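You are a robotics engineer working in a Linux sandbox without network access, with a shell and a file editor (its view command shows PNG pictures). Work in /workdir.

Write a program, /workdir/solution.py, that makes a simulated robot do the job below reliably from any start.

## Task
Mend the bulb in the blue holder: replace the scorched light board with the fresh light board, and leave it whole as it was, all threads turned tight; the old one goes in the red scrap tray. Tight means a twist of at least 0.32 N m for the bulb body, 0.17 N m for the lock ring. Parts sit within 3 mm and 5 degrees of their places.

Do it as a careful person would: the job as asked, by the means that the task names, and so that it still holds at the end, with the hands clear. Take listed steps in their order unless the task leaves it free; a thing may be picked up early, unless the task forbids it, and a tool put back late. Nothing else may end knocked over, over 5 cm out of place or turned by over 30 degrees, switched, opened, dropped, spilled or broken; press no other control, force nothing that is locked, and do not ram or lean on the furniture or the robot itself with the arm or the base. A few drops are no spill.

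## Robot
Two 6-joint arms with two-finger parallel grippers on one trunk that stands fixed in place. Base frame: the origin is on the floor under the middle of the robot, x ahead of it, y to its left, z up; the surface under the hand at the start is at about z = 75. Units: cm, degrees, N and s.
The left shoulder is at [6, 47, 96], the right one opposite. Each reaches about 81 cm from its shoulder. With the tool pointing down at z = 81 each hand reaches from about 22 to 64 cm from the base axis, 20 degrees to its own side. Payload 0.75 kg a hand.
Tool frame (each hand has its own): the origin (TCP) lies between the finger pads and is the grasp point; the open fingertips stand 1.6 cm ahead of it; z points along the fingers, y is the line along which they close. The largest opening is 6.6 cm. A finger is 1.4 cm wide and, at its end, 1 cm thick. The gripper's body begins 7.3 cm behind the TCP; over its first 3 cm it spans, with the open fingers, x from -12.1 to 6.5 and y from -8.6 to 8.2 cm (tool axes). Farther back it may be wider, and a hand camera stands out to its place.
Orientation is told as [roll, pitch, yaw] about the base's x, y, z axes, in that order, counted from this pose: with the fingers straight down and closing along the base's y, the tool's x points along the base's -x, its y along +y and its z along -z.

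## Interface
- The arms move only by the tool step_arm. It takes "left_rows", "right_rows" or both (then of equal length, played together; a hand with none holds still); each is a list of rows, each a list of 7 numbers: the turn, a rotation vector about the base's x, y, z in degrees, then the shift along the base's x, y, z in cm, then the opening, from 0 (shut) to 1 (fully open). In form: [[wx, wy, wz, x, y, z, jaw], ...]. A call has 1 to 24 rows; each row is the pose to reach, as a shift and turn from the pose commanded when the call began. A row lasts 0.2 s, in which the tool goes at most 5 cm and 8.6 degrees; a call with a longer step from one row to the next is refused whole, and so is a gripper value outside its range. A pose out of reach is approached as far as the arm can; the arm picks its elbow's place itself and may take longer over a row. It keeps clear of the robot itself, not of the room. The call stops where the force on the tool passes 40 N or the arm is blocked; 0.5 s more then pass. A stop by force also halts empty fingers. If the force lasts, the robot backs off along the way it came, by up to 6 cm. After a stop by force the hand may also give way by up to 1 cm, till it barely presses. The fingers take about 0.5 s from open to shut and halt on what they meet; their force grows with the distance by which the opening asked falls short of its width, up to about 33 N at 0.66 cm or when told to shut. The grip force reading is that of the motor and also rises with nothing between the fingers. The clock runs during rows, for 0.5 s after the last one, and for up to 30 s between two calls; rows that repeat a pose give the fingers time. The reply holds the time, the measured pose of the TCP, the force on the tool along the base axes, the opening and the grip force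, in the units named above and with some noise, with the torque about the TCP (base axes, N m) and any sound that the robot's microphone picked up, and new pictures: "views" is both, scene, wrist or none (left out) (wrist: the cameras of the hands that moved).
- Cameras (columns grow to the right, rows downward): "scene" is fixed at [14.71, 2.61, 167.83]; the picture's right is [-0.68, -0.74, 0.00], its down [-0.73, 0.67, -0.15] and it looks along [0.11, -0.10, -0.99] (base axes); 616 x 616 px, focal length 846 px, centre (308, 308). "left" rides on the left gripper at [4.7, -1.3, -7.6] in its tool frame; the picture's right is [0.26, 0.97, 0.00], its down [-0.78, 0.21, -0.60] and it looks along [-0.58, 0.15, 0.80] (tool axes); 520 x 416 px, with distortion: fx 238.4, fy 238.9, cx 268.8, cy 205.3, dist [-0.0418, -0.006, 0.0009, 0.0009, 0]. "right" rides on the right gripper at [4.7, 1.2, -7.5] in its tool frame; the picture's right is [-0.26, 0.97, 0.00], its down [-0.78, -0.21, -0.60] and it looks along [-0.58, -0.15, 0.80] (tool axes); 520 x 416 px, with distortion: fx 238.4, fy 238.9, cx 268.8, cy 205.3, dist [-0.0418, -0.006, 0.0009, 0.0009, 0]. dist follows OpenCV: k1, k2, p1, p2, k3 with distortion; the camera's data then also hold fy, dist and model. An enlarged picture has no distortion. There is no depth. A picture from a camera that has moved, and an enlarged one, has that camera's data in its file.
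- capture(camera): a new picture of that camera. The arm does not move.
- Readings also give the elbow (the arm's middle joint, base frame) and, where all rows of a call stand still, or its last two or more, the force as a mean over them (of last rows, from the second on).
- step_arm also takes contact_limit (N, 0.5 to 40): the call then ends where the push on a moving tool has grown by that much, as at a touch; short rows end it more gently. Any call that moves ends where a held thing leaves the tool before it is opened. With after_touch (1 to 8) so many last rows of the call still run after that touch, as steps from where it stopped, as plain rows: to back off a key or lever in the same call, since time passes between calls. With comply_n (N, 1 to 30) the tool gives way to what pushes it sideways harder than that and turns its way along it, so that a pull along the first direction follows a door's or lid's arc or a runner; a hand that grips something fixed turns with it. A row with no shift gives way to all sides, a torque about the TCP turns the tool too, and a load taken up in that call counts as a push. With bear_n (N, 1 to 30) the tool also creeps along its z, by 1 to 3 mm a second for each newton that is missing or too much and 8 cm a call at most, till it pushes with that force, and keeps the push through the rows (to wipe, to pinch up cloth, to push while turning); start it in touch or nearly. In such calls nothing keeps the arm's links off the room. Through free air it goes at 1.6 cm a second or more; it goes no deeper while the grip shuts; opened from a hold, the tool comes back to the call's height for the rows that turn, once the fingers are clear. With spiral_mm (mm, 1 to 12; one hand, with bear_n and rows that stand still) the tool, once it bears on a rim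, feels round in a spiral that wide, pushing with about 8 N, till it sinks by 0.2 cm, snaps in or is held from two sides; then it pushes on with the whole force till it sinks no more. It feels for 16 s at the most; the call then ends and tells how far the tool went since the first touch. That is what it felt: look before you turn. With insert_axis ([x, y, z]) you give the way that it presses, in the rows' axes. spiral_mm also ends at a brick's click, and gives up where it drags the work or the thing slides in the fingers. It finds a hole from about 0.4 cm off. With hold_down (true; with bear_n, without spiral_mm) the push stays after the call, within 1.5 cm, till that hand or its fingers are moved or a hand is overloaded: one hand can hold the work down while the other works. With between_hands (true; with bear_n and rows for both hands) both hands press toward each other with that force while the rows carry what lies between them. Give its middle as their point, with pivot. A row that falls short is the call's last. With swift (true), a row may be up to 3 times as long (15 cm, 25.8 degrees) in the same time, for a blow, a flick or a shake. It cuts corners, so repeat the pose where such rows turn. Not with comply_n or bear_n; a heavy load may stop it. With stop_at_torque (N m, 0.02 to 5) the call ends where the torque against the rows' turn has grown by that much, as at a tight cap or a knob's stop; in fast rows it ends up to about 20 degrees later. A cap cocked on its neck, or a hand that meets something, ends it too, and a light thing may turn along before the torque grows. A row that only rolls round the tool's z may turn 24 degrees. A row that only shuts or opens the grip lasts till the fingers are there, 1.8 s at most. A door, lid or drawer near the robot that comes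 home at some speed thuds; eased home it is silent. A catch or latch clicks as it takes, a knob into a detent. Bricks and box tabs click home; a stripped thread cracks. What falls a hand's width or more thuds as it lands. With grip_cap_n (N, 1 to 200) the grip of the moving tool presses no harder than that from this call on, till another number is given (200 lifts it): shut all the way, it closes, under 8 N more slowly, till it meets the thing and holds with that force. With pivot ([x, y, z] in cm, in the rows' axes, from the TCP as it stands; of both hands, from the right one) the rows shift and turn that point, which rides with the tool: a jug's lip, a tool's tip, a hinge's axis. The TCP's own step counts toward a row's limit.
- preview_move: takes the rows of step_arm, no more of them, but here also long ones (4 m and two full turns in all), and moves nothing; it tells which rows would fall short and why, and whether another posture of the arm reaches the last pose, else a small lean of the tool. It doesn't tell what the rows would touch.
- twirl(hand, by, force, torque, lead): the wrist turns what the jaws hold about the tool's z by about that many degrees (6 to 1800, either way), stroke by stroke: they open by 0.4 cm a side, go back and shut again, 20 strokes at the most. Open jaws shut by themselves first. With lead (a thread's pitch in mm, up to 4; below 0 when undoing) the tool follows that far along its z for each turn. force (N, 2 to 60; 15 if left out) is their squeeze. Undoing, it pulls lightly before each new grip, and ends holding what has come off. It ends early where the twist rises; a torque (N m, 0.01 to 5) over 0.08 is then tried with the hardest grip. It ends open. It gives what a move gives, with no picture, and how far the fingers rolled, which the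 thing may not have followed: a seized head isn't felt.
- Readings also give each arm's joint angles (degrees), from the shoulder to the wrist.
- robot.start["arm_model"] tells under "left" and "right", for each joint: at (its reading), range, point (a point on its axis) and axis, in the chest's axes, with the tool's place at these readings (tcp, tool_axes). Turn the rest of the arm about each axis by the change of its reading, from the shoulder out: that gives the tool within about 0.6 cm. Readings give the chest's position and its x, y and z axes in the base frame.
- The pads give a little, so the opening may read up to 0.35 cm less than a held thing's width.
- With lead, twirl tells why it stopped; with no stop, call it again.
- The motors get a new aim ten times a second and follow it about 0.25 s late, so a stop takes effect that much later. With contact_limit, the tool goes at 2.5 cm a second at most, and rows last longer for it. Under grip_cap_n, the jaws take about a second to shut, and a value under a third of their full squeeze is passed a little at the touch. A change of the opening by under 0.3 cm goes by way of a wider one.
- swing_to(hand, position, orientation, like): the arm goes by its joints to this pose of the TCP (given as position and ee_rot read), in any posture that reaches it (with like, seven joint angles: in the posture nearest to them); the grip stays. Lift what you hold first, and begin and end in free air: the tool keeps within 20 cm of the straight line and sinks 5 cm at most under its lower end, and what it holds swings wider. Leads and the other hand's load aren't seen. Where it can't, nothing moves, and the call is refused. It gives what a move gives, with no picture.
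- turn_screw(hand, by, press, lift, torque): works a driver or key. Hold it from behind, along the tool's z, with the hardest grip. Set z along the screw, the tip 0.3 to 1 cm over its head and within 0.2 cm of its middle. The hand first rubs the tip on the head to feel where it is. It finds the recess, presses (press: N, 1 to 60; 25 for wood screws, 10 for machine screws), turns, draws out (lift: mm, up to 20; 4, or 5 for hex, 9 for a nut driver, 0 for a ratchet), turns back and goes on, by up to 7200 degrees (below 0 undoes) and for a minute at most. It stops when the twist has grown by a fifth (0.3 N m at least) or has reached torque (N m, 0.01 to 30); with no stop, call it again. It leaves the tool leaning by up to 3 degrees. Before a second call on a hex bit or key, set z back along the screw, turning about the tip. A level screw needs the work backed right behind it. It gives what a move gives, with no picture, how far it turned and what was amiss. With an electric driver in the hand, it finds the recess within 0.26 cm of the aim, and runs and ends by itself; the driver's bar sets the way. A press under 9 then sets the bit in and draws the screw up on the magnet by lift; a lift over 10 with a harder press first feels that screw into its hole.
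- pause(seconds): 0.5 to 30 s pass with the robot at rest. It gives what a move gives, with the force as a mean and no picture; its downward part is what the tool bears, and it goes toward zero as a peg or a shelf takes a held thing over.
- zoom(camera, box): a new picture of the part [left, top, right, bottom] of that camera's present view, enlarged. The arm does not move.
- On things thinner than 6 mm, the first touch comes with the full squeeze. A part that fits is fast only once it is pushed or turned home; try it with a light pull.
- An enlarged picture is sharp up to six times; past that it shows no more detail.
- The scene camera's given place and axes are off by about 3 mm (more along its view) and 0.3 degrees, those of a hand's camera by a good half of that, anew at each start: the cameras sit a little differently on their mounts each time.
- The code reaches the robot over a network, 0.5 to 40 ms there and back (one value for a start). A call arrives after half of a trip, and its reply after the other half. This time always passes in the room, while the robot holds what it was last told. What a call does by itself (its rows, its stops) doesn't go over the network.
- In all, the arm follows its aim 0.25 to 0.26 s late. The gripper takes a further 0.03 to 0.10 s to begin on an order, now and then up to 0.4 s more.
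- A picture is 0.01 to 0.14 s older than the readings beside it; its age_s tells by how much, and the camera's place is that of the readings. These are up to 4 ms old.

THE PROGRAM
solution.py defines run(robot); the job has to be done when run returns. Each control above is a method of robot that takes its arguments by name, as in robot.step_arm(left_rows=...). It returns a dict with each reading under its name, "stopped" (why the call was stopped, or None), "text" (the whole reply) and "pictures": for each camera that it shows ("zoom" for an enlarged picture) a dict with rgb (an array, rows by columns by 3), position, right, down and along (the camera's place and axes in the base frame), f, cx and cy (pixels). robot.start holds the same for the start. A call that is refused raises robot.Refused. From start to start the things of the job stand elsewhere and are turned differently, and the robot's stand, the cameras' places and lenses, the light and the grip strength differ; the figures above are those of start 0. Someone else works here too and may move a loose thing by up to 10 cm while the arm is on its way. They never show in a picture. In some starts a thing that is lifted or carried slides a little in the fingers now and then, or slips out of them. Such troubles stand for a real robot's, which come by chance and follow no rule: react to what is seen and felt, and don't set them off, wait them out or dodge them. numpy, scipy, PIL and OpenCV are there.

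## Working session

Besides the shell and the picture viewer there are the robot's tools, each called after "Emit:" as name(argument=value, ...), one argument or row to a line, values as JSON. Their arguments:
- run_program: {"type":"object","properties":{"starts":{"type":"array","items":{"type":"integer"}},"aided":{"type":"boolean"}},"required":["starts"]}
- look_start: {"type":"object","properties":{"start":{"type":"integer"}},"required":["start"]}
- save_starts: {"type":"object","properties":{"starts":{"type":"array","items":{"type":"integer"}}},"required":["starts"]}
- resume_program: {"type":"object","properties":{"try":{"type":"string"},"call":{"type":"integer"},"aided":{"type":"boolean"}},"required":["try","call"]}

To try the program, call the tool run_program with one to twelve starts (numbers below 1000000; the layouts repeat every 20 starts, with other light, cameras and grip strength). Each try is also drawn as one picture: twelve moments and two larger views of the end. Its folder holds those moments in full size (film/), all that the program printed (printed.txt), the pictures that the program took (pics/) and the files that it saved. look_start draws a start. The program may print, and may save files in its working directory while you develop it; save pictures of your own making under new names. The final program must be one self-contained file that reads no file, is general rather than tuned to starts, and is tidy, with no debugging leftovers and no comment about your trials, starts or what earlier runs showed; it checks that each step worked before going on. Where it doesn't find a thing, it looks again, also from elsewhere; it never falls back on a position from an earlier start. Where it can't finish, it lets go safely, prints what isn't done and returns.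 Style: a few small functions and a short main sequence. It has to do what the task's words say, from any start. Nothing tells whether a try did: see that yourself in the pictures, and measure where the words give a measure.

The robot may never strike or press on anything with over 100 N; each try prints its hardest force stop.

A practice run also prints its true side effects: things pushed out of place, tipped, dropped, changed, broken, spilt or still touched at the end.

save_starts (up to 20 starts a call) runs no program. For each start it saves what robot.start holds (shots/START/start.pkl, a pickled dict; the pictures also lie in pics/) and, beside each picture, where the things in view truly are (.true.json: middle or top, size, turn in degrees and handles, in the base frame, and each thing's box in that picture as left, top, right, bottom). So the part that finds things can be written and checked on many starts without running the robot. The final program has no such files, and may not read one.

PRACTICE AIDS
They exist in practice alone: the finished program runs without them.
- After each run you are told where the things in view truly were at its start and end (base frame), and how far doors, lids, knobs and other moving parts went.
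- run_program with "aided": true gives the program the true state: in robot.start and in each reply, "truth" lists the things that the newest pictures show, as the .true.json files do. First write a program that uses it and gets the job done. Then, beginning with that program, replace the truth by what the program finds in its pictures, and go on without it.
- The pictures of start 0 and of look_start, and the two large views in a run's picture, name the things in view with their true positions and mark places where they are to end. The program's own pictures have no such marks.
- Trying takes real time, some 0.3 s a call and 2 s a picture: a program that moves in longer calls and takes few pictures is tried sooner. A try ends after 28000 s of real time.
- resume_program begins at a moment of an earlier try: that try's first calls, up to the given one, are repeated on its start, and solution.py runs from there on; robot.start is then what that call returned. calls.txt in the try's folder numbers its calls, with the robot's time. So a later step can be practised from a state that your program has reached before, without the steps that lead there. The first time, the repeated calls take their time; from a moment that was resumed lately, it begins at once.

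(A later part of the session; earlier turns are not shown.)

```bash
cd /workdir; cat src/p5_bench.py
```

```text
# ---------------------------------------------------------------- the bench

class Bench:
    """The arms and cameras, and what is known of the things on the bench."""

    SIZE = (22, 36)          # how far from the holder things are sought, in x and y

    def __init__(self, robot):
        self.scene, self.arms = SceneCamera(robot), [Arm(robot, "left"), Arm(robot, "right")]
        self.holder, self.worker, self.busy = None, None, list(self.arms)
        self.places, self.clutter, self.top = {}, np.zeros((0, 2)), BULB_TOP

    def other(self, arm):
        return self.arms[arm is self.arms[0]]

    def rest(self, arm):
        if arm in self.busy:
            arm.travel(arm.over((27, np.sign(arm.shoulder[1]) * 41, 102), 0), self.top + 4)
            self.busy.remove(arm)

    def go(self, arm, goal):
        """Take one arm to a pose, over the bulb, with the other out of its way."""
        self.rest(self.other(arm))
        self.busy = [arm]
        arm.travel(goal, self.top + 4)

    def eyes(self):
        """The cameras that overlook the bench, one viewpoint after another."""
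        loaded = [arm for arm in self.arms if arm.load]
        if not loaded:
            for arm in self.arms:
                self.rest(arm)
            if self.holder is not None:
                self.clutter = not_mat(self.scene.look(self.area()), self.holder, self.SIZE)
        yield self.scene
        x, y = (38, 0) if self.holder is None else self.holder[:2, 3]
        for arm in loaded or self.arms:
            for twist in (0, 120, -120):
                self.go(arm, arm.over((x - 3, y + np.sign(arm.shoulder[1]) * 12, TABLE + 21), twist))
                yield arm

    def area(self):
        return sheet(self.holder[:2, 3], self.SIZE, TABLE, 4).reshape(-1, 3)

    def find_holder(self):
        for eye in self.eyes():
            grid = sheet((40, 0), (24, 32), RIM + 1.6)
            for point in round_things(eye.look(grid.reshape(-1, 3)), grid):
                view = eye.look(place(pose(point), block((-7, 7), (-7, 7), (-11, 3))))
                guesses = [standing((*point[:2], RIM), yaw) for yaw in (0, 30, -30)]
                frame, shares = best(fit(view, WHOLE_BULB[::2], guess, (2, 2, 0.3, 1, 1, 15), 1.5) for guess in guesses)
                if min(shares) > 0.55:
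                    self.holder = standing((*frame[:2, 3], RIM), heading(frame))
                    self.places = {part: self.seat(part) for part in (DOME, RING, OLD)}
                    return
        raise Trouble("the bulb in its holder is nowhere to be seen")

    def seat(self, part, yaw=0.0, rise=0.0):
        return standing(self.holder[:3, 3] + (0, 0, part.seat + rise), yaw)

    def where(self, part):
        """Where a part is: in a hand, else as last seen, else as a search finds it."""
        for arm in self.arms:
            if arm.load is part:
                return arm.tool @ arm.held
        if part not in self.places:
            self.places[part] = self.search(part)
        return self.places[part]

    def fitted(self, part):
        """Whether a part is in its seat on the bulb, or so nearly that it may be fast."""
        return length(gap(self.seat(part), self.where(part))[:3]) < 0.55

    def search(self, part):
        for eye in self.eyes():
            for guess in candidates(eye.look(self.area()), part, self.holder[:2, 3], self.SIZE):
                frame = recognise(eye.look(around(guess, 8 if part is TRAY else 5)), part, guess)
                if frame is not None:
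                    return frame
            frame = self.on_bulb(part) if eye is self.scene and self.worker and part is not TRAY else None
            if frame is not None:
                return frame
        raise Trouble(f"the {part.name} is nowhere to be seen")

    def on_bulb(self, part):
        """Look at the bulb from just above: the pose of the part on it, or None if it isn't there."""
        arm = self.worker
        self.go(arm, arm.over((*self.holder[:2, 3], self.top + 4), np.clip(arm.twist, -150, 150)))
        arm.open()
        self.realign(arm)
        view = arm.look(around(self.seat(part)))
        frame, shares = best(fit(view, part.model, self.seat(part, 0, rise), (0.2, 0.2, 0.2, 3, 3, 0.01), 0.4 + rise)
                             for rise in (0, 0.4, 0.8))
        return frame if min(shares) > 0.45 else None

    def spy(self, arm, part):
        """Look from close by at a part where it was last seen, and give its pose."""
        guess = self.places.pop(part)
        frame = locate(arm.look(around(guess, 8 if part is TRAY else 4.8)), part, guess)
        if frame is None:
            raise Mishap(f"the {part.name} isn't where it was")
        self.places[part] = frame
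        return frame

    def realign(self, arm):
        """Refine an arm's error by a look at the holder's foot from just over the bulb."""
        view = arm.look(around(self.holder, 5))
        view.blind |= view.mask([place(self.holder, lathe(*BODY, (2.95, 1.5)))])
        frame, shares = fit(view, BASE, self.holder, (0.3, 0.3, 0.1, 0.3, 0.3, 1), 0.6)
        if min(shares) > 0.6:
            arm.error[:2] -= gap(self.holder, frame)[:2]

    def clear_of(self, point):
        """The clutter without what stands at this point."""
        return self.clutter[np.linalg.norm(self.clutter - point[:2], axis=1) > 3.9]

    def best_yaw(self, arm, part, point):
        """The yaw at which the hand, at a part on the bench, keeps clearest of all else."""
        clutter = cKDTree(self.clear_of(point))
        tips = block((-0.7, 0.7), np.outer((-1, 1), part.opening / 2 + np.array([0.8, 1.8])).ravel(), (TIP,))

        def merit(twist):
            tool = arm.within_reach(arm.over(point + (0, 0, part.grasp), twist))
            hand = place(tool, HAND)
            beside = np.linalg.norm(hand[:, :2] - self.holder[:2, 3], axis=1) - 3
            room = min(np.maximum(beside, hand[:, 2] - self.top).min(), hand[:, 0].min() - CHEST)
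            room = min(room, 2) + min(clutter.query(place(tool, tips)[:, :2])[0].min(), 1.5)
            return room - 0.002 * abs(twist - arm.twist)

        return arm.bearing(point) + max(range(-150, 151, 10), key=merit)

    def free_spot(self, arms):
        """A bare place on the mat near the holder that these arms reach."""
        spots = sheet(self.holder[:2, 3], (9, 20), TABLE, 0.5).reshape(-1, 3)
        room = cKDTree(self.clutter).query(spots[:, :2])[0]
        distance = np.linalg.norm(spots[:, :2] - self.holder[:2, 3], axis=1)
        stretch = np.max([arm.stretch(spots, TABLE + 2) for arm in arms], axis=0)
        merit = (np.minimum(room, 4.3) - 0.12 * np.maximum(stretch + 4, 0) - 0.01 * stretch - 0.04 * distance
                 - 0.5 * np.maximum(11 - distance, 0) - 0.5 * np.maximum(CHEST + 9 - spots[:, 0], 0))
        merit[(room < 3.3) | (stretch > MAX_LEAN)] = -np.inf
        if np.isinf(merit.max()):
            raise Trouble("there is no room on the mat to put a part down")
        return spots[merit.argmax()]


# ---------------------------------------------------------------- calibrating the arms on the bulb

def calibrate(bench, arm):
    """Find the error of an arm's pose reading and its camera's true place; tells whether it saw the bulb enough."""
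    holder, mount, readings, cameras = bench.holder, arm.mount, [], []

    def misfit(errors):
        misses = [gap(nudge(reading, errors[:6]) @ nudge(mount, errors[6:]), camera) / np.repeat((0.03, 0.12), 3)
                  for reading, camera in zip(readings, cameras)]
        return np.r_[np.concatenate(misses), errors[6:] / 0.25]

    for twist in (0, 0, 140, 70, -70, -140):
        goal = arm.within_reach(arm.over(holder[:3, 3] + (0, 0, 8.5 if readings else 11), twist), 9)
        bench.go(arm, goal)
        view = arm.look(place(holder, np.r_[block((-6, 6), (-6, 6), (-8,)), lathe((4.2, 0), (3.7, 3))]))
        frame = holder if readings else fit(view, WHOLE_BULB[::2], holder, (1, 1, 0.7, 4, 4, 3), 3.5)[0]
        frame, shares = fit(view, WHOLE_BULB, frame, (0.5, 0.5, 0.4, 2, 2, 2), 0.8)
        if min(shares[0], shares[2]) > 0.6:
            readings.append(arm.reading)
            cameras.append(holder @ np.linalg.inv(frame) @ view.camera)
            errors = least_squares(misfit, np.r_[arm.error, np.zeros(6)], loss="soft_l1").x
            arm.error, arm.mount = errors[:6], nudge(mount, errors[6:])
    return len(readings) >= 3


def feel_height(bench, arm):
    """Touch the top of the dome with shut fingers, to learn the camera's height over their tips."""
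    touch = arm.over((*bench.holder[:2, 3], BULB_TOP + TIP), 0)
    bench.go(arm, lift(2.4) @ touch)
    arm.open(0)
    arm.settle(lift(1.8) @ touch, 0.25)
    if not arm.lower(lift(-0.7) @ touch, 10) and abs(arm.tool[2, 3] - touch[2, 3]) < 0.7:
        excess = arm.tool[2, 3] - touch[2, 3]
        arm.error[2] -= excess
        arm.mount[2, 3] -= excess
    arm.move(lift(2.4) @ touch)


# ---------------------------------------------------------------- taking parts up and putting them down

def fetch(bench, arm, part):
    """Pick up a part that lies loose, looking at it again on the way down."""
    frame = bench.where(part)
    yaw = bench.best_yaw(arm, part, frame[:3, 3])

    def grasp(height):
        return upright(frame[:3, 3] + (0, 0, part.grasp + height), yaw)

    arm.open(part.opening)
    bench.go(arm, grasp(7))
    for height in (7, 2.4):
        arm.settle(grasp(height), 0.06 * height + 0.05)
        frame = bench.spy(arm, part)
    del bench.places[part]
    arm.settle(grasp(2.4), 0.15)
    if not arm.lower(grasp(0), 10) and arm.tool[2, 3] > grasp(0.6)[2, 3]:
        raise Mishap(f"the fingers don't get round the {part.name}")
    arm.grip(part, frame[:3, 3])
    bench.clutter = bench.clear_of(frame[:3, 3])
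    arm.move(grasp(3), 1)


def take_hold(bench, arm, part, twist, force=20):
    """Grip a part that sits on the bulb, with the hand's axis on the bulb's and the fingertips clear of the rim."""
    point = bench.seat(part)[:3, 3]
    grasp = arm.over(point + (0, 0, part.grasp + 0.4 * (part is RING)), twist)
    arm.open(part.opening)
    if length(arm.way_to(grasp)[:3]) > 1:
        bench.go(arm, lift(bench.top + 4 - grasp[2, 3]) @ grasp)
        arm.settle(lift(2) @ grasp, 0.15)
        bench.realign(arm)
        if not arm.lower(lift(0.05) @ grasp, 10):
            raise Mishap(f"the fingers don't get round the {part.name}")
    elif abs(arm.twist - twist) > 10:
        arm.roll(arm.twist - twist)
    arm.settle(grasp, 0.08, 1)
    bench.places.pop(part, None)
    arm.grip(part, point, force)


def unscrew(bench, arm):
    """Turn the ring back, stroke by stroke, until it comes off; tells whether it did."""
    for stroke in range(1, 7):
        take_hold(bench, arm, RING, -160, 30)
        arm.roll(-20, pace=4)
        arm.roll(-300, PITCH * 0.8, 15)
        if stroke * PITCH * 320 / 360 > THREAD and arm.pull(10):
            return True
    return False


def take_off(bench, arm, part):
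    """Take a part off the bulb."""
    if part is not RING:
        take_hold(bench, arm, part, 0)
    if not (unscrew(bench, arm) if part is RING else arm.pull(25)):
        raise Mishap(f"the {part.name} doesn't come off")
    arm.move(lift(POST_TOP + 4 - arm.tool[2, 3]) @ arm.tool, 1)


def set_down(bench, arm, point, yaw):
    """Lower the load until it rests on a point, and let go."""
    part = arm.load
    arm.check_load()
    goal = arm.carrying(standing(point, yaw))
    arm.settle(lift(4.6) @ goal, 0.3)
    arm.lower(lift(-1.2) @ goal, 9)
    if arm.tool[2, 3] > goal[2, 3] + 0.9:
        raise Mishap(f"something lies where the {part.name} is to go")
    bench.places[part] = pose((*bench.where(part)[:2, 3], point[2]))
    arm.open(part.opening)
    arm.move(lift(4) @ arm.tool, 1)


def park(bench, arm, arms):
    """Put an arm's load down on the mat, within reach of these arms."""
    spot = bench.free_spot(arms)
    yaw = bench.best_yaw(arm, arm.load, spot)
    bench.clutter = np.vstack([bench.clutter, (spot + lathe((1.5, 0), (3, 0)))[:, :2]])
    bench.go(arm, arm.carrying(standing(spot + (0, 0, 5.5), yaw)))
    set_down(bench, arm, spot, yaw)


def strain(bench, arm, part):
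    """How far an arm must lean to get at a part; one that isn't calibrated counts as out of reach."""
    point = bench.where(part)[:3, 3]
    return max(arm.stretch(point, point[2] + 2.5), 0 if arm.calibrated else 2 * MAX_LEAN)


def pick_up(bench, arm, part):
    """Get a part into this hand, by way of the other one if it lies too far off."""
    def grab(hand):
        (take_off if bench.fitted(part) else fetch)(bench, hand, part)

    other = bench.other(arm)
    if not (arm.load or other.load) and strain(bench, arm, part) > max(strain(bench, other, part), MAX_LEAN):
        grab(other)
    if other.load:
        park(bench, other, bench.arms)
    if not arm.load:
        grab(arm)
```

```bash
cd /workdir; cat src/p6_job.py; cat dev/hooks.py; cat dev/mk.sh dev/log.sh dev/ed.py dev/show.py
```

```text
# ---------------------------------------------------------------- the steps of the job

def prepare(bench):
    """Find the things, choose the arm that works on the bulb and calibrate both."""
    bench.find_holder()
    fresh = bench.where(FRESH)
    bench.where(TRAY)
    for arm in bench.arms:
        arm.calibrated = arm.calibrated or calibrate(bench, arm)
    worker = min(bench.arms, key=lambda arm: max(arm.stretch(bench.holder[:2, 3], RIM + 4), -3)
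                 + 0.5 * (arm.stretch(fresh[:2, 3], TABLE + 2) > 0))
    if not worker.calibrated:
        raise Mishap("the hand's camera doesn't make out the bulb")
    feel_height(bench, worker)
    bench.worker = worker


def put_aside(bench, part):
    """Take a part off the bulb and lay it on the mat."""
    if bench.worker.load or bench.where(part)[2, 3] > RIM - 2:
        pick_up(bench, bench.worker, part)
        bench.top = POST_TOP
        park(bench, bench.worker, [bench.worker])


def in_tray(bench):
    offset = place(np.linalg.inv(bench.where(TRAY)), bench.where(OLD)[:3, 3])
    return abs(offset[0]) < 3 and abs(offset[1]) < 2 and not any(arm.load for arm in bench.arms)


def scrap(bench):
    """Take the scorched board out and lay it in the tray."""
    if in_tray(bench):
        return
    arm = min(bench.arms, key=lambda hand: (max(strain(bench, hand, TRAY), MAX_LEAN), not hand.load,
                                            strain(bench, hand, OLD), hand is not bench.worker))
    pick_up(bench, arm, OLD)
    point = bench.where(TRAY)[:3, 3]
    yaw = bench.best_yaw(arm, OLD, point)
    bench.go(arm, arm.carrying(standing(point + (0, 0, 10), yaw)))
    set_down(bench, arm, (*bench.spy(arm, TRAY)[:2, 3], TABLE + TRAY_FLOOR), yaw)
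    bench.spy(arm, OLD)
    if not in_tray(bench):
        raise Mishap("the scorched board isn't in the tray")


def offer(bench, part, rise, twist):
    """Bring a part to just over its seat on the bulb; gives the tool's pose at which it would sit there."""
    arm = bench.worker
    pick_up(bench, arm, part)
    yaw = arm.bearing(bench.holder[:3, 3]) + twist
    bench.go(arm, arm.carrying(bench.seat(part, yaw, POST_TOP + 1.9 - RIM - part.seat)))
    for height, within in ((rise + 1.2, 0.15), (rise, 0.07)):
        arm.check_load()
        bench.realign(arm)
        arm.settle(arm.carrying(bench.seat(part, yaw, height)), within, 1)
    return arm.carrying(bench.seat(part, yaw))


def check_seat(bench, part):
    """Let go of a part and see that it sits home."""
    bench.worker.open(part.opening)
    frame = bench.on_bulb(part)
    if frame is None or length(gap(bench.seat(part), frame)[:3]) > 0.25 or tilt(frame) > 5:
        raise Mishap(f"the {part.name} doesn't sit right")
    bench.places[part] = frame


def press_in(bench, part):
    """Press a part on to the bulb till it snaps home."""
    arm = bench.worker
    home = offer(bench, part, 0.9, 0)
    bench.top = BULB_TOP if part is DOME else POST_TOP
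    arm.lower(lift(-0.5) @ home, 18, "snap")
    if "snap" not in arm.sounds:
        arm.shift((0, 0, 1.5), 0.5)
        raise Mishap(f"the {part.name} doesn't snap home")
    check_seat(bench, part)


def tighten(bench, arm):
    """Turn the ring on until the twist is reached; tells whether it ran down its thread and got tight."""
    turned, whole = 0.0, 360 * THREAD / PITCH
    for _ in range(5):
        take_hold(bench, arm, RING, 160, 200)
        arm.shift((0, 0, -0.1))
        turned += arm.twist
        run = min(300, whole - 110 - turned + arm.twist)
        if run > 20:
            arm.roll(run, -PITCH * run / 360, 12, stop_at_torque=0.35)
        for _ in range(110):
            if arm.sense("moment")[2] > TIGHT:
                return turned - arm.twist > 0.7 * whole
            if arm.twist < -160:
                break
            arm.roll(8 if arm.sense("moment")[2] < 0.2 else 2.5)
        turned -= arm.twist
    return False


def screw_on(bench):
    """Start the ring on its thread and turn it tight."""
    arm = bench.worker
    home = offer(bench, RING, THREAD + 0.6, 150)
    arm.lower(lift(-0.2) @ home, 8)
    arm.roll(30, -0.05, 6)
    if not tighten(bench, arm):
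        raise Mishap("the lock ring doesn't go on tight")
    check_seat(bench, RING)


def check_scrap(bench):
    """See from above that the scorched board still lies in the tray, and put it there if not."""
    for part in (OLD, TRAY):
        bench.places.pop(part, None)
    scrap(bench)


def recover(bench):
    """After a mishap, let go of what may be fast on the bulb, and rise."""
    for arm in bench.busy:
        if arm.load and bench.fitted(arm.load):
            arm.open(arm.load.opening)
        if arm.tool[2, 3] < bench.top + 3:
            arm.shift((0, 0, 2), 1)


def let_go(bench):
    """Put down whatever is held and take both hands clear."""
    for arm in bench.arms:
        if arm.load and bench.fitted(arm.load):
            arm.open(arm.load.opening)
        elif arm.load:
            park(bench, arm, [arm])
    for arm in bench.arms:
        bench.rest(arm)


def attempt(bench, step, *parts):
    """Do a step, again after each mishap; gives the reason if it can't be done."""
    reason = None
    for _ in range(TRIES):
        try:
            if reason:
                recover(bench)
            return step(bench, *parts)
        except (Mishap, bench.scene.robot.Refused) as mishap:
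            reason = str(mishap)
        except Trouble as trouble:
            return str(trouble)
    return reason


STEPS = [("find the things", prepare),
         ("pull the dome off", put_aside, DOME),
         ("unscrew the lock ring", put_aside, RING),
         ("take the scorched board to the scrap tray", scrap),
         ("press the fresh board in", press_in, FRESH),
         ("screw the lock ring tight", screw_on),
         ("press the dome on", press_in, DOME),
         ("see that the scorched board still lies in the tray", check_scrap)]


def run(robot):
    bench = Bench(robot)
    for number, (_, *step) in enumerate(STEPS):
        reason = attempt(bench, *step)
        if reason:
            print(f"Stopped: {reason}. Not done: {'; '.join(name for name, *_ in STEPS[number:])}.")
            break
    reason = attempt(bench, let_go)
    if reason:
        print(f"The hands aren't clear: {reason}.")

# ======== DEV HOOKS
import pickle, sys, traceback
np.set_printoptions(precision=2, suppress=True, linewidth=200)
LOG=[]; G={'depth':0,'t':0,'n':0,'truth':{}}
def say(*a): print('%3d %5.0f '%(G['n'],G['t'])+' '*G['depth']+' '.join(str(x) for x in a))
def short(x):
    if isinstance(x,np.ndarray) and x.shape==(4,4): return '%s t%.1f'%(x[:3,3],tilt(x))
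    if isinstance(x,Part): return x.name
    if isinstance(x,Arm): return x.side
    if isinstance(x,(float,np.floating)): return '%.2f'%x
    if isinstance(x,(Bench,View,SceneCamera)): return ''
    if isinstance(x,(list,tuple)): return '['+' '.join(short(y) for y in x)+']'
    return str(x)
def truth(part):
    k={'dome':'milky dome','lock ring':'lock ring','scorched board':'scorched light board','fresh board':'fresh light board','scrap tray':'red scrap tray'}[part.name]
    t=G['truth'].get(k); h={'dome':2.1,'lock ring':.7,'scrap tray':1.1}.get(part.name,1.08)
    return '' if not t else 'TRUE %s t%s y%s (%d)'%(np.array(t['centre'])-(0,0,h),t['tilt'],t['yaw'],t['n']-G['n'])
def state(a): return 'tool %s tw%.0f F%s Mz%.2f w%.2f'%(short(a.tool),a.twist,a.sense('ft_force'),a.sense('moment')[2],a.width)
def trace(owner,name,after=None,enter=True):
    f=owner[name] if isinstance(owner,dict) else getattr(owner,name)
    def g(*a,**k):
        if enter: say('>',name,*[short(x) for x in a]); G['depth']+=1
        try: r=f(*a,**k)
        finally: G['depth']-=enter
        if after or r is not None: say('<',name,*([] if enter else [short(x) for x in a[:2]]),'=',short(r),after(r,*a,**k) if after else '')
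        return r
    owner.__setitem__(name,g) if isinstance(owner,dict) else setattr(owner,name,g)
class Spy:
    def __init__(s,r): s.r=r; s.start=r.start; s.Refused=r.Refused
    def __getattr__(s,n):
        def f(**k):
            try: r=getattr(s.r,n)(**k)
            except s.Refused as e: say('REFUSED',n,e); raise
            G['n']+=1; G['t']=r.get('t',G['t'])
            for t in r.get('truth',[]):
                if 'centre' in t: G['truth'][t['name']]=dict(t,n=G['n'])
            if r.get('heard'): say('HEARD',r['heard'])
            if r.get('stopped'): say('STOP',r['stopped'][:95])
            if 'short' in r['text']: say('TEXT',[l for l in r['text'].split('\n') if 'short' in l][0][:200])
            return r
        return f
_fit=fit
def fit(view,model,guess,spread,reach):
    f,s=_fit(view,model,guess,spread,reach); G['shares']=np.array(s); G['fit']=f
    who=sys._getframe(1).f_code.co_name
    LOG.append(dict(n=G['n'],who=who,png=cv2.imencode('.png',view.rgb)[1] if not LOG or LOG[-1]['n']!=G['n'] else None,blind=np.packbits(view.blind),camera=view.camera.copy(),focal=view.focal,centre=view.centre,guess=guess,spread=spread,reach=reach,fit=f,shares=s,
        model=next((p.name for p in (DOME,RING,FRESH,TRAY) if p.model is model),'bulb%d'%len(model)),shapes=model,truth={k:v for k,v in G['truth'].items() if v['n']==G['n']}))
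    if who=='calibrate' and min(s)<.7: say('cal fit',gap(guess,f),np.array(s))
    return f,s
D=globals()
for n in 'take_off scrap press_in screw_on park fetch set_down tighten recover'.split():
    if n in D: trace(D,n)
STEPS=[(n,D[f.__name__],*r) for n,f,*r in STEPS]
def _mi(s,m): Exception.__init__(s,m); say('MISHAP',m)
Mishap.__init__=_mi
trace(D,'calibrate',lambda r,b,a:'error %s mount %s'%(a.error,gap(np.linalg.inv(a.home)@View(a.robot.start['pictures'][a.side]).camera,a.mount)),False)
trace(Bench,'realign',lambda r,b,a:'%s %s'%(gap(b.holder,G['fit'])[:3],G['shares']),False)
_best=best
def best(fits):
    f,s=_best(fits); G['shares']=np.array(s); G['fit']=f; return f,s
_grip=Arm.grip
def grip(a,*x):
    t=a.tool; r=_grip(a,*x); g=gap(t,a.tool)
    if length(g[:3])>.15: say('grip moved',g)
    return r
Arm.grip=grip
_open=Arm.open
def open_(a,*x):
    t=a.tool; r=_open(a,*x); g=gap(t,a.tool)
    if length(g[:3])>.2: say('open moved',g)
    return r
Arm.open=open_
trace(D,'feel_height',lambda r,b,a:'error %s'%a.error,False)
trace(D,'locate',lambda r,v,p,g:'%s %s %s'%('' if r is not None else short(G['fit']),G['shares'],truth(p)),False)
trace(Bench,'on_bulb',lambda r,b,p:'fit %s %s %s'%(gap(b.seat(p,0),G['fit']),G['shares'],truth(p)),False)
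trace(D,'take_hold',lambda r,b,a,p,*x,**k:state(a)+' '+truth(p),False)
trace(Bench,'find_holder',lambda r,b:short(b.holder)+' yaw %.1f'%heading(b.holder),False)
trace(Bench,'search')
trace(Bench,'free_spot',lambda r,b,arms:'room %.1f stretch %s'%(cKDTree(b.clutter).query(r[:2])[0],[round(float(a.stretch(r,77)),1) for a in arms]),False)
trace(Arm,'check_load',lambda r,a:'held %s %s -> %s %s'%(gap(a.load.in_hand,G['fit']),G['shares'],short(a.tool@a.held),truth(a.load)),False)
def stepped(name):
    f=getattr(Arm,name)
    def g(a,*x):
        G['steps']=[]; r=f(a,*x); say(name,short(x),r,len(G['steps']),' '.join(G['steps'][-7:]),'|',state(a),truth(a.load) if a.load else ''); return r
    setattr(Arm,name,g)
stepped('lower'); stepped('pull')
_shift=Arm.shift
def shift(a,step,pace=2.5):
    r=_shift(a,step,pace)
    if G.get('goal') is not None: m=a.way_to(G['goal']); G['miss'].append('(%.0f %.0f %.0f|%.1f)'%(*(100*m[:3]),length(m[3:])))
    G.setdefault('steps',[]).append('%.2f:%.0f'%(a.tool[2,3]%10,a.sense('ft_force')[2]))
    return r
Arm.shift=shift
_settle=Arm.settle
def settle(a,goal,within=.1,pace=2.):
    G['miss']=[]; G['goal']=goal
    try: _settle(a,goal,within,pace)
    finally: G['goal']=None
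    if len(G['miss'])>VERB: say('settle',within,' '.join(G['miss']))
Arm.settle=settle
VERB=3
_play=Arm.play
TR=open('trace.txt','w')
def play(a,steps,**o):
    try: return _play(a,steps,**o)
    finally: print(G['n'],a.side[0],sys._getframe(1).f_code.co_name,len(steps),'step',steps[-1],'tool',a.tool[:3,3],'q',a.joints,'lag',a.lag,'F',a.sense('ft_force'),'w',a.width,file=TR); TR.flush()
Arm.play=play
_roll=Arm.roll
def roll(a,angle,*x,**o):
    t=a.tool; r=_roll(a,angle,*x,**o)
    if a.load is RING and a.tool[2,3]<87.5 and (abs(angle)>25 or a.sense('moment')[2]>.3): say('roll %.0f'%angle,state(a),truth(RING),'' if G['truth'].get('bulb body',{}).get('yaw',-90)==-90 else 'BODY %s'%G['truth']['bulb body']['yaw'])
    elif not a.load and a.tool[2,3]<87.5 and length(gap(t,a.tool)[:3])>.25: say('rollback moved',gap(t,a.tool)[:3])
    return r
Arm.roll=roll
_run=run
def run(robot):
    try: _run(Spy(robot))
    except Exception: traceback.print_exc(file=sys.stdout)
    pickle.dump(LOG,open('log.pkl','wb'))
    say('END'); print(' '*1400)
cd /workdir; cat src/p*.py > final.py; cat final.py dev/hooks.py > solution.py; python3 -c "import ast;ast.parse(open('solution.py').read())"
# usage: log.sh run [from-call] [to-call]
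grep -v '^\s*$' runs/$1/printed.txt | awk -v a=${2:-0} -v b=${3:-99999} '($1+0>=a && $1+0<=b) || $1 !~ /^[0-9]+$/' | sed -E 's/ +/ /g; s/\[ /[/g; s/ \]/]/g; s/= None //; s/ \(0\)$//' | cut -c1-${W:-230}
def sub(path, a, b):
    s=open(path).read(); assert s.count(a)==1,(path,a,s.count(a)); open(path,'w').write(s.replace(a,b))
def between(path,a,b,new):
    s=open(path).read(); i=s.index(a); j=s.index(b,i); open(path,'w').write(s[:i]+new+s[j:])
G,C,V,A,B,J,H=['/workdir/'+p for p in 'src/p1_geom.py src/p2_const.py src/p3_vision.py src/p4_arm.py src/p5_bench.py src/p6_job.py dev/hooks.py'.split()]
import sys,pickle
exec(open('/workdir/final.py').read())
def mkview(L,e):
    png=next(x['png'] for x in L if x['n']==e['n'] and x['png'] is not None)
    rgb=cv2.imdecode(png,1); c=e['camera']
    v=View(dict(rgb=rgb,position=c[:3,3],right=c[:3,0],down=c[:3,1],along=c[:3,2],f=e['focal'][0],fy=e['focal'][1],cx=e['centre'][0],cy=e['centre'][1]))
    v.blind=np.unpackbits(e['blind'])[:rgb.shape[0]*rgb.shape[1]].reshape(rgb.shape[:2]); return v
def model_of(e):
    return {'dome':DOME.model,'lock ring':RING.model,'fresh board':BOARD,'scrap tray':TRAY.model,'bulb2':WHOLE_BULB[::2],'bulb3':WHOLE_BULB}.get(e['model']) or e.get('shapes')
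def draw(v,model,frame,col=(255,0,0),im=None):
    im=v.rgb.copy() if im is None else im; hid=v.blind
    for sh,t in model:
        p,_=outline(v,frame,sh,hid); hid=hid|v.mask([place(frame,sh)])
        for x,y in v.project(place(frame,p))[::2]: cv2.circle(im,(int(x),int(y)),1,col,-1)
    return im
def sheet_of(ims,cols,out,h=416):
    ims=[cv2.resize(i,(int(h*1.25),h)) if i.shape[0]!=i.shape[1] else cv2.copyMakeBorder(cv2.resize(i,(h,h)),0,0,0,int(h*1.25)-h,0) for i in ims]
    ims+=[ims[0]*0]*(-len(ims)%cols)
    cv2.imwrite(out,np.vstack([np.hstack(ims[i:i+cols]) for i in range(0,len(ims),cols)])[...,::-1])
if __name__=='__main__':
    L=pickle.load(open(f'/workdir/runs/{sys.argv[1]}/log.pkl','rb')); ims=[]
    for n in map(int,sys.argv[2:]):
        es=[e for e in L if e['n']==n]; v=mkview(L,es[0]); im=v.rgb.copy()
        for e in es: im=draw(mkview(L,e),model_of(e),e['fit'],im=im)
        cv2.putText(im,f"{n} {e['who']}",(5,20),0,.6,(0,255,0),2); ims.append(im)
    sheet_of(ims,min(3,len(ims)),'/workdir/pics/show.png')
```

```bash
cd /workdir; ls runs | tail -20; python3 dev/show.py 028_start18 374 2>&1 | tail -3; W=220 sh dev/log.sh 028_start18 290 400 | head -70
```

```text
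017_start0
018_start0
019_start0
020_start0
021_start0
021_start1
021_start2
021_start6
022_start0
022_start6
023_start0
023_start6
024_start0
025_start6
026_start6
027_start6
028_start18
028_start2
028_start6
029_start6
293 308 lower [[44.15 15.47 76.92] t0.0 10] True 8 8.18:2 7.63:2 7.39:2 7.18:3 7.13:2 7.04:3 6.91:3 | tool [44.14 15.48 76.91] t0.4 tw148 F[1.5 -1.6 3.2] Mz-0.04 w6.58 
295 311 grip moved [0.12 -0.1 -0.02 -0.3 -0.33 -0.31]
299 315 < check_load left held [-0.03 0.01 -0.12 -0.18 1.28 0.] [0.5 0.54] -> [40.2 4.92 88.3] t1.5 TRUE [40.7 5.3 88.2] t1 y137.0
300 315 < realign left [-0.05 0.09 -0.04] [1. 0.99]
303 318 < check_load left held [-0.01 0.01 -0.14 -0.36 1.66 -0.] [0.51 0.59] -> [40.51 5.13 86.19] t0.7 TRUE [40.9 5.5 86.1] t1 y137.0
304 318 < realign left [0.05 -0.02 0.03] [1. 0.98]
311 324 settle 0.07 (-27 4 -21|0.4) (-8 7 -1|0.5) (5 -9 16|0.6) (9 -5 21|0.4) (-7 7 25|0.4) (-10 -5 0|0.4) (-7 -7 -2|0.4)
314 326 lower [[40.58 5.02 85.71] t1.7 8] False 3 6.54:2 6.28:5 6.27:9 | tool [40.61 5.09 86.27] t1.2 tw148 F[1.3 -2.2 8.7] Mz0.03 w5.07 TRUE [41. 5.5 84.5] t0 y137.0
315 327 roll 30 tool [40.62 5.08 86.24] t1.2 tw119 F[-3.2 1.9 7.7] Mz0.06 w5.07 TRUE [41. 5.5 84.4] t0 y108.0 (0) 
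315 327 > tighten left
317 329 open moved [0.06 -0.19 0.74 -0.64 -0.62 -0.42]
318 331 rollback moved [0.1 -0.12 0.2]
323 335 < take_hold left tool [40.58 5.02 86.51] t0.2 tw158 F[-1.2 0.3 -0.4] Mz0.01 w5.11 TRUE [41. 5.5 84.4] t0 y108.0
325 341 roll 300 tool [40.67 5.1 86.33] t0.2 tw-142 F[-3.3 2.7 4.1] Mz0.06 w5.11 TRUE [41. 5.5 84.3] t0 y168.0 (0) 
335 354 < take_hold left tool [40.52 5.17 86.44] t0.2 tw158 F[-1.6 1.2 -1.1] Mz0.01 w5.02 TRUE [41. 5.5 84.3] t0 y144.0
337 360 HEARD snap
337 360 roll 286 tool [40.51 5.11 86.29] t0.3 tw-128 F[1. -0.3 7.5] Mz0.04 w5.02 TRUE [41. 5.5 84.2] t0 y-141.0 (0) 
345 370 rollback moved [0.09 -0.11 0.85]
351 375 settle 0.08 (-4 4 -27|0.7) (1 -12 -9|0.4) (-4 9 -8|0.3) (-3 16 -6|0.2) (10 5 -5|0.3) (10 5 -4|0.3)
353 377 grip moved [0.05 0.17 0.01 0.25 0.2 0.1]
353 377 < take_hold left tool [40.52 5.2 86.5] t0.6 tw158 F[0.2 0.8 0.2] Mz-0.03 w5.11 TRUE [41. 5.5 84.2] t0 y179.0
360 382 roll 2 tool [40.57 5.23 86.48] t0.2 tw123 F[-0.3 -0.1 2.8] Mz0.33 w5.11 TRUE [41. 5.5 84.2] t0 y145.0 (0) 
361 383 roll 2 tool [40.58 5.22 86.48] t0.2 tw121 F[-6.3 6.8 2.] Mz0.34 w5.11 TRUE [41. 5.5 84.2] t0 y143.0 (0) 
362 384 roll 2 tool [40.59 5.22 86.48] t0.2 tw119 F[-5.8 6.2 2.2] Mz0.36 w5.11 TRUE [41. 5.5 84.2] t0 y140.0 (0) 
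363 384 roll 2 tool [40.59 5.22 86.48] t0.2 tw116 F[-4.9 6. 1.7] Mz0.37 w5.11 TRUE [41. 5.5 84.2] t0 y138.0 (0) 
364 385 roll 2 tool [40.6 5.23 86.48] t0.2 tw114 F[-6.5 7.2 2.5] Mz0.46 w5.11 TRUE [41. 5.5 84.2] t0 y136.0 (0) 
365 386 roll 2 tool [40.62 5.25 86.48] t0.2 tw111 F[-5.2 6.5 1.] Mz0.37 w5.07 TRUE [41. 5.5 84.2] t0 y136.0 (0) 
367 387 roll 2 tool [40.61 5.21 86.47] t0.2 tw107 F[-5.9 7.2 1.2] Mz0.51 w5.02 TRUE [41. 5.5 84.2] t0 y136.0 (0) 
368 388 roll 2 tool [40.68 5.27 86.44] t0.0 tw105 F[0.9 -2.8 6.7] Mz0.65 w5.01 TRUE [41. 5.5 84.2] t0 y136.0 (0) 
368 388 < tighten = True 
370 390 open moved [-0.12 -0.14 0.53 -0.17 -0.27 -4.]
373 392 < realign left [-0.03 -0.03 -0.02] [1. 0.98]
374 392 < on_bulb lock ring = [40.39 4.85 84.71] t12.8 fit [-0.19 -0.24 0.51 12.79 -1.17 0.] [0.48 0.8] TRUE [41. 5.5 84.2] t0 y137.0
374 392 MISHAP the lock ring doesn't sit right
374 392 > recover 
374 392 > screw_on 
374 392 > search lock ring
379 398 < locate lock ring [32.81 12.89 75.09] t0.0 [0. 0.23] TRUE [41. 5.5 84.2] t0 y137.0 (-1)
380 398 < locate lock ring [36.63 22.73 74.18] t0.8 [0.08 0.7] TRUE [41. 5.5 84.2] t0 y137.0 (-2)
381 398 < locate lock ring [41.17 4.49 75.07] t1.7 [0.3 0.48] TRUE [41. 5.5 84.2] t0 y137.0
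382 398 < locate lock ring [50.71 -2.35 75.14] t1.0 [0.12 0.16] TRUE [41. 5.5 84.2] t0 y137.0 (-1)
383 398 < locate lock ring [57.66 13.64 74.95] t0.1 [0.15 0.1] TRUE [41. 5.5 84.2] t0 y137.0 (-2)
384 398 < locate lock ring [58.61 5.22 74.76] t0.7 [0.1 0.27] TRUE [41. 5.5 84.2] t0 y137.0 (-3)
385 398 < locate lock ring [50.75 -14.91 75.11] t0.2 [0.04 0.19] TRUE [41. 5.5 84.2] t0 y137.0 (-4)
386 398 < locate lock ring [55.95 -2.14 75.04] t1.3 [0.21 0.17] TRUE [41. 5.5 84.2] t0 y137.0 (-5)
388 403 < realign left [0.02 -0.02 0.01] [0.98 0.98]
389 403 < on_bulb lock ring fit [-0.31 0.22 0.52 -10.31 -7.25 0.] [0.41 0.81] TRUE [41. 5.5 84.2] t0 y137.0
392 406 < locate lock ring [32.87 12.44 75.17] t0.5 [0. 0.25] TRUE [41. 5.5 84.2] t0 y137.0 (-1)
393 406 < locate lock ring [36.46 22.63 74.16] t2.8 [0.11 1.] TRUE [41. 5.5 84.2] t0 y137.0 (-2)
394 406 < locate lock ring [56.81 11.93 75.25] t0.7 [0.25 0.15] TRUE [41. 5.5 84.2] t0 y137.0 (-3)
395 406 < locate lock ring [51.15 -2.43 75.06] t0.4 [0.12 0.25] TRUE [41. 5.5 84.2] t0 y137.0
396 406 < locate lock ring [57.27 31.55 74.95] t0.6 [0.05 0.31] TRUE [41. 5.5 84.2] t0 y137.0 (-1)
397 406 < locate lock ring [57.94 -7.83 75.25] t0.5 [0.28 0.18] TRUE [41. 5.5 84.2] t0 y137.0 (-2)
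398 406 < locate lock ring [57.28 3. 74.98] t0.3 [0.11 0.18] TRUE [41. 5.5 84.2] t0 y137.0 (-3)
399 406 < locate lock ring [24.82 -3.94 75.05] t0.1 [0.01 0.05] TRUE [41. 5.5 84.2] t0 y137.0 (-4)
Stopped: the lock ring is nowhere to be seen. Not done: screw the lock ring tight; press the dome on; see that the scorched board still lies in the tray.
```

```bash
cd /workdir; W=220 sh dev/log.sh 028_start2 | grep -E 'on_bulb|MISHAP' ; W=220 sh dev/log.sh 028_start6 | grep -E 'on_bulb|MISHAP'; python3 dev/show.py 028_start18 374 389 299
```

```text
225 237 < on_bulb fresh board = [40.85 0.36 84.04] t0.4 fit [0.02 -0.03 0.09 0.26 0.31 0.] [0.96 0.96] TRUE [41. 0.5 84.12] t0 y130.0
228 241 MISHAP the lock ring isn't where it was
261 274 MISHAP the left hand met something
280 290 < on_bulb lock ring = [40.8 0.44 84.4] t1.4 fit [-0.03 0.06 0.2 -1.26 0.65 0.] [0.65 0.61] TRUE [41. 0.5 84.5] t0 y-72.0
431 453 < on_bulb lock ring = [40.87 0.4 84.32] t10.2 fit [0.04 0.02 0.12 -8.35 5.85 -0.] [0.5 0.79] TRUE [41. 0.5 84.2] t0 y-157.0
431 453 MISHAP the lock ring doesn't sit right
446 466 < on_bulb lock ring = [40.51 0.57 84.67] t13.0 fit [-0.32 0.19 0.47 -9.34 -9.06 -0.] [0.52 0.84] TRUE [41. 0.5 84.2] t0 y-157.0
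466 484 MISHAP the lock ring isn't in the fingers
480 495 < on_bulb lock ring = [40.82 0.36 84.32] t2.3 fit [-0.01 -0.02 0.12 -1.15 1.95 -0.] [0.64 0.73] TRUE [41. 0.5 84.2] t0 y-157.0
537 566 MISHAP the left hand met something
538 567 MISHAP the left hand met something
554 581 < on_bulb lock ring = [40.77 0.41 84.51] t2.3 fit [-0.06 0.03 0.31 -0.87 2.15 -0.] [0.61 0.64] TRUE [41. 0.5 84.5] t0 y34.0
673 718 < on_bulb lock ring = [40.78 0.36 84.28] t2.2 fit [-0.05 -0.03 0.08 -2.13 0.45 0.] [0.65 0.79] TRUE [41. 0.5 84.2] t0 y-139.0
713 753 < on_bulb dome = [40.79 0.39 84.57] t3.9 fit [-0.04 0.01 0.12 2.81 2.66 0.] [0.81] TRUE [41. 0.5 84.6] t0 y-47.0
289 302 < on_bulb fresh board = [45.95 -4.61 83.95] t0.3 fit [-0.08 -0.07 -0. -0.22 0.19 0.] [0.93 0.76] TRUE [45.9 -4.6 83.92] t0 y-21.0
309 323 MISHAP the lock ring isn't in the fingers
378 396 MISHAP the lock ring isn't in the fingers
395 411 < on_bulb lock ring = [45.99 -4.57 84.39] t1.3 fit [-0.04 -0.04 0.19 -1.16 0.48 -0.] [0.64 0.62] TRUE [46. -4.5 84.3] t0 y-167.0
418 440 MISHAP the lock ring isn't in the fingers
435 455 < on_bulb lock ring = [45.97 -4.59 84.57] t2.0 fit [-0.06 -0.06 0.37 -1.99 0.21 0.] [0.57 0.7] TRUE [46. -4.5 84.4] t0 y152.0
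636 650 < on_bulb lock ring = [45.99 -4.5 84.38] t2.5 fit [-0.04 0.04 0.18 -1.69 1.82 -0.] [0.55 0.79] TRUE [46. -4.5 84.1] t0 y-137.0
673 681 < on_bulb dome = [45.96 -4.58 84.56] t2.3 fit [-0.07 -0.05 0.11 -1.36 1.81 0.] [0.96] TRUE [46. -4.5 84.6] t0 y174.0
```

View /workdir/pics/show.png

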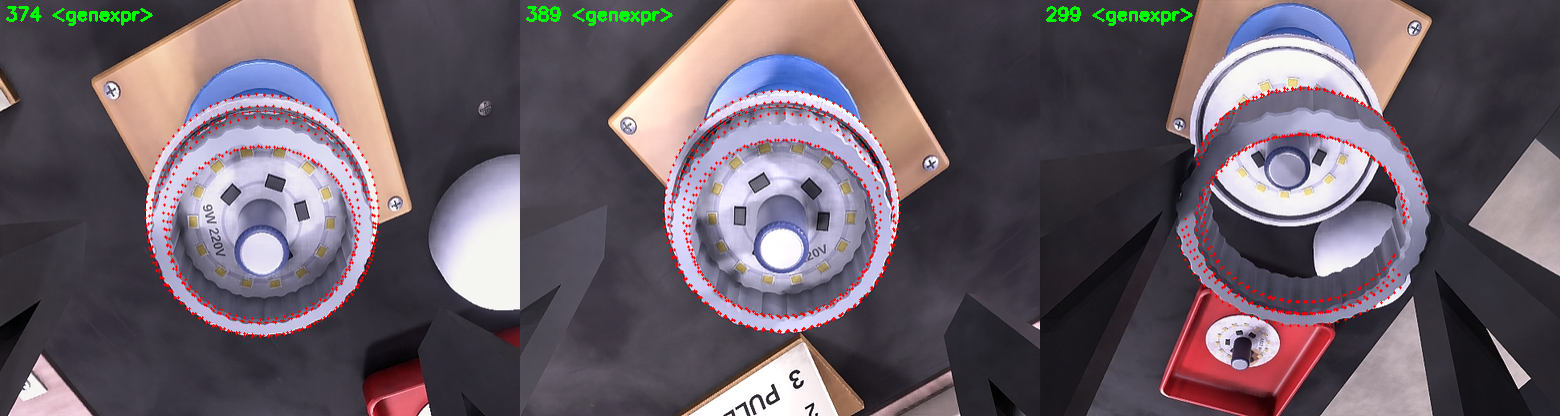

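```bash
cd /workdir; W=200 sh dev/log.sh 028_start2 195 285; echo; awk '$1>=255 && $1<=262' runs/028_start2/trace.txt | sed -E 's/ +/ /g' | cut -c1-230
```

```text
196 213 < locate fresh board = [34.8 12.81 75.1] t0.2 [0.92 0.97] TRUE [35.1 12.9 75.02] t0 y75.0
201 217 lower [[34.8 12.81 77.25] t0.0 10] True 5 8.86:2 8.45:3 8.04:3 7.80:1 7.26:2 | tool [34.72 12.94 77.26] t0.7 tw-56 F[-0.9 1.2 2.4] Mz0.03 w2.80 
203 220 grip moved [0.03 -0.05 0.16 0.22 0.03 0.01]
208 225 < check_load left held [-0.14 0.02 0.1 0.4 1.52 -0.] [0.62 0.77] -> [40.83 0.2 87.75] t1.2 TRUE [41. 0.4 87.72] t3 y132.0
209 225 < realign left [-0.05 0.07 -0.04] [1. 0.98]
211 227 < check_load left held [-0.14 0.02 0.09 0.8 1.55 0.] [0.57 0.75] -> [40.89 0.28 86.21] t0.5 TRUE [41. 0.5 86.12] t3 y132.0
212 227 < realign left [0.03 -0.08 0.07] [1. 0.98]
218 232 HEARD snap
218 232 lower [[40.67 0.51 85.68] t1.7 18 snap] False 4 6.61:2 6.51:0 6.38:4 6.22:10 | tool [40.73 0.44 86.22] t2.1 tw3 F[5.2 -7.4 10.5] Mz-0.02 w1.11 TRUE [41. 0.5 83.92] t0 y132.0
219 233 HEARD pop
220 234 open moved [0.13 -0.15 1.11 -0.8 -0.6 0.01]
224 237 < realign left [-0.03 -0.02 0.01] [1. 0.98]
225 237 < on_bulb fresh board = [40.85 0.36 84.04] t0.4 fit [0.02 -0.03 0.09 0.26 0.31 0.] [0.96 0.96] TRUE [41. 0.5 84.12] t0 y130.0
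225 237 > screw_on 
225 237 > fetch left lock ring
228 241 < locate lock ring [32.09 18.63 76.1] t0.3 [0.41 0.07] TRUE [32.8 18.7 75.] t0 y143.0
228 241 MISHAP the lock ring isn't where it was
228 241 > recover 
229 242 > screw_on 
229 242 > search lock ring
234 246 < locate lock ring [33.25 5.67 75.1] t0.8 [0. 0.24] TRUE [32.8 18.7 75.] t0 y143.0 (-1)
235 246 < locate lock ring = [32.63 18.6 74.33] t0.6 [0.52 0.53] TRUE [32.8 18.7 75.] t0 y143.0
235 246 < search = [32.63 18.6 74.33] t0.6 
235 246 > fetch left lock ring
238 251 < locate lock ring = [32.6 18.62 75.07] t0.9 [0.56 0.65] TRUE [32.8 18.7 75.] t0 y143.0
240 252 < locate lock ring = [32.6 18.62 75.12] t1.6 [0.62 0.74] TRUE [32.8 18.7 75.] t0 y143.0
247 258 lower [[32.6 18.62 76.97] t0.0 10] True 7 8.71:3 8.27:2 7.87:2 7.60:3 7.30:3 7.13:1 6.98:2 | tool [32.68 18.54 76.98] t0.1 tw2 F[-0.6 0. 1.9] Mz0.00 w6.57 
249 260 grip moved [-0.12 0.12 -0.01 0.29 0.27 -0.]
254 268 < check_load left held [-0.07 0.02 -0.1 0.04 1.31 -0.] [0.52 0.6] -> [40.91 0.37 88.38] t4.0 TRUE [41.1 0.5 88.3] t3 y-72.0
255 268 < realign left [-0.08 0.04 -0.01] [1. 0.98]
258 270 < check_load left held [-0.08 0.01 -0.07 -0.11 1.13 -0.] [0.5 0.66] -> [40.83 0.39 86.14] t2.3 TRUE [40.9 0.5 86.1] t1 y-73.0
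259 270 < realign left [0.08 0. 0.04] [1. 0.99]
261 274 STOP stopped in row 1 (left hand): the force on the tool passed its limit at 40 N (the readings are 
261 274 MISHAP the left hand met something
261 274 > recover 
264 276 > screw_on 
264 276 > search lock ring
270 284 < locate lock ring [33.26 5.67 75.15] t0.8 [0. 0.26] TRUE [41. 0.5 84.5] t0 y-72.0
271 284 < locate lock ring [51. -7.07 75.] t0.3 [0.07 0.2] TRUE [41. 0.5 84.5] t0 y-72.0 (-1)
272 284 < locate lock ring [49.9 15.54 74.63] t0.9 [0.28 0.05] TRUE [41. 0.5 84.5] t0 y-72.0 (-2)
273 284 < locate lock ring [51.05 -19.94 75.] t0.7 [0.14 0.26] TRUE [41. 0.5 84.5] t0 y-72.0 (-3)
274 284 < locate lock ring [51.08 -13.83 75.04] t0.2 [0.13 0.25] TRUE [41. 0.5 84.5] t0 y-72.0 (-4)
275 284 < locate lock ring [42.91 -1.6 75.] t0.3 [0.12 0.2] TRUE [41. 0.5 84.5] t0 y-72.0
276 284 < locate lock ring [56.35 -6.8 74.82] t0.5 [0.14 0.1] TRUE [41. 0.5 84.5] t0 y-72.0 (-1)
277 284 < locate lock ring [25.61 0.6 75.05] t0.7 [0.13 0.09] TRUE [41. 0.5 84.5] t0 y-72.0 (-2)
279 290 < realign left [0.02 -0.04 0.06] [1. 0.98]
280 290 < on_bulb lock ring = [40.8 0.44 84.4] t1.4 fit [-0.03 0.06 0.2 -1.26 0.65 0.] [0.65 0.61] TRUE [41. 0.5 84.5] t0 y-72.0
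280 290 < search = [40.8 0.44 84.4] t1.4 
280 290 > take_off left lock ring
284 295 < realign left [-0.04 0. 0.02] [1. 0.99]

256 l shift 3 step [ 0.09 -0.13 -2.09 1.39 -0.05 -1.02] tool [41.01 0.19 88.19] q [ 52.83 56.06 33.6 -0.91 90.41 152.29] lag [ 1. 1.15 -1. -1. -1. -1. ] F [-4.1 6.9 0.7] w 5.02
257 l shift 1 step [-0.3 0.13 -0.01 0.36 0.86 -0.01] tool [40.81 0.34 87.92] q [ 52.83 56. 34.22 -0.7 90.51 151.99] lag [ 1. 0.41 -1.28 1. 1. -1. ] F [ 1.6 -2.3 0.7] w 5.02
260 l shift 2 step [ 0.3 -0.16 -1.25 0.77 -0.02 0.67] tool [40.86 0.27 86.75] q [ 52.83 58.67 31.29 -0.91 91.9 152.54] lag [ 1.02 1.07 -1. -1. 2. 1. ] F [-6.6 9.5 0.1] w 5.02
261 l shift 1 step [-0.06 0.08 -0.7 0.24 0.18 -0.01] tool [40.84 0.15 86.34] q [ 52.9 58.94 31.52 -0.85 91.31 152.63] lag [ 0. -0.33 1.11 0. 0. 0. ] F [-9.3 11.1 -5. ] w 5.04
262 l relax 2 step [ 0.05 -0.07 -0.12 -0.06 -0.05 0. ] tool [40.84 0.16 86.44] q [ 52.9 58.91 31.39 -0.85 91.49 152.62] lag [0. 0.49 0. 0. 0. 0. ] F [-2.5 3.7 -0.1] w 5.04
```

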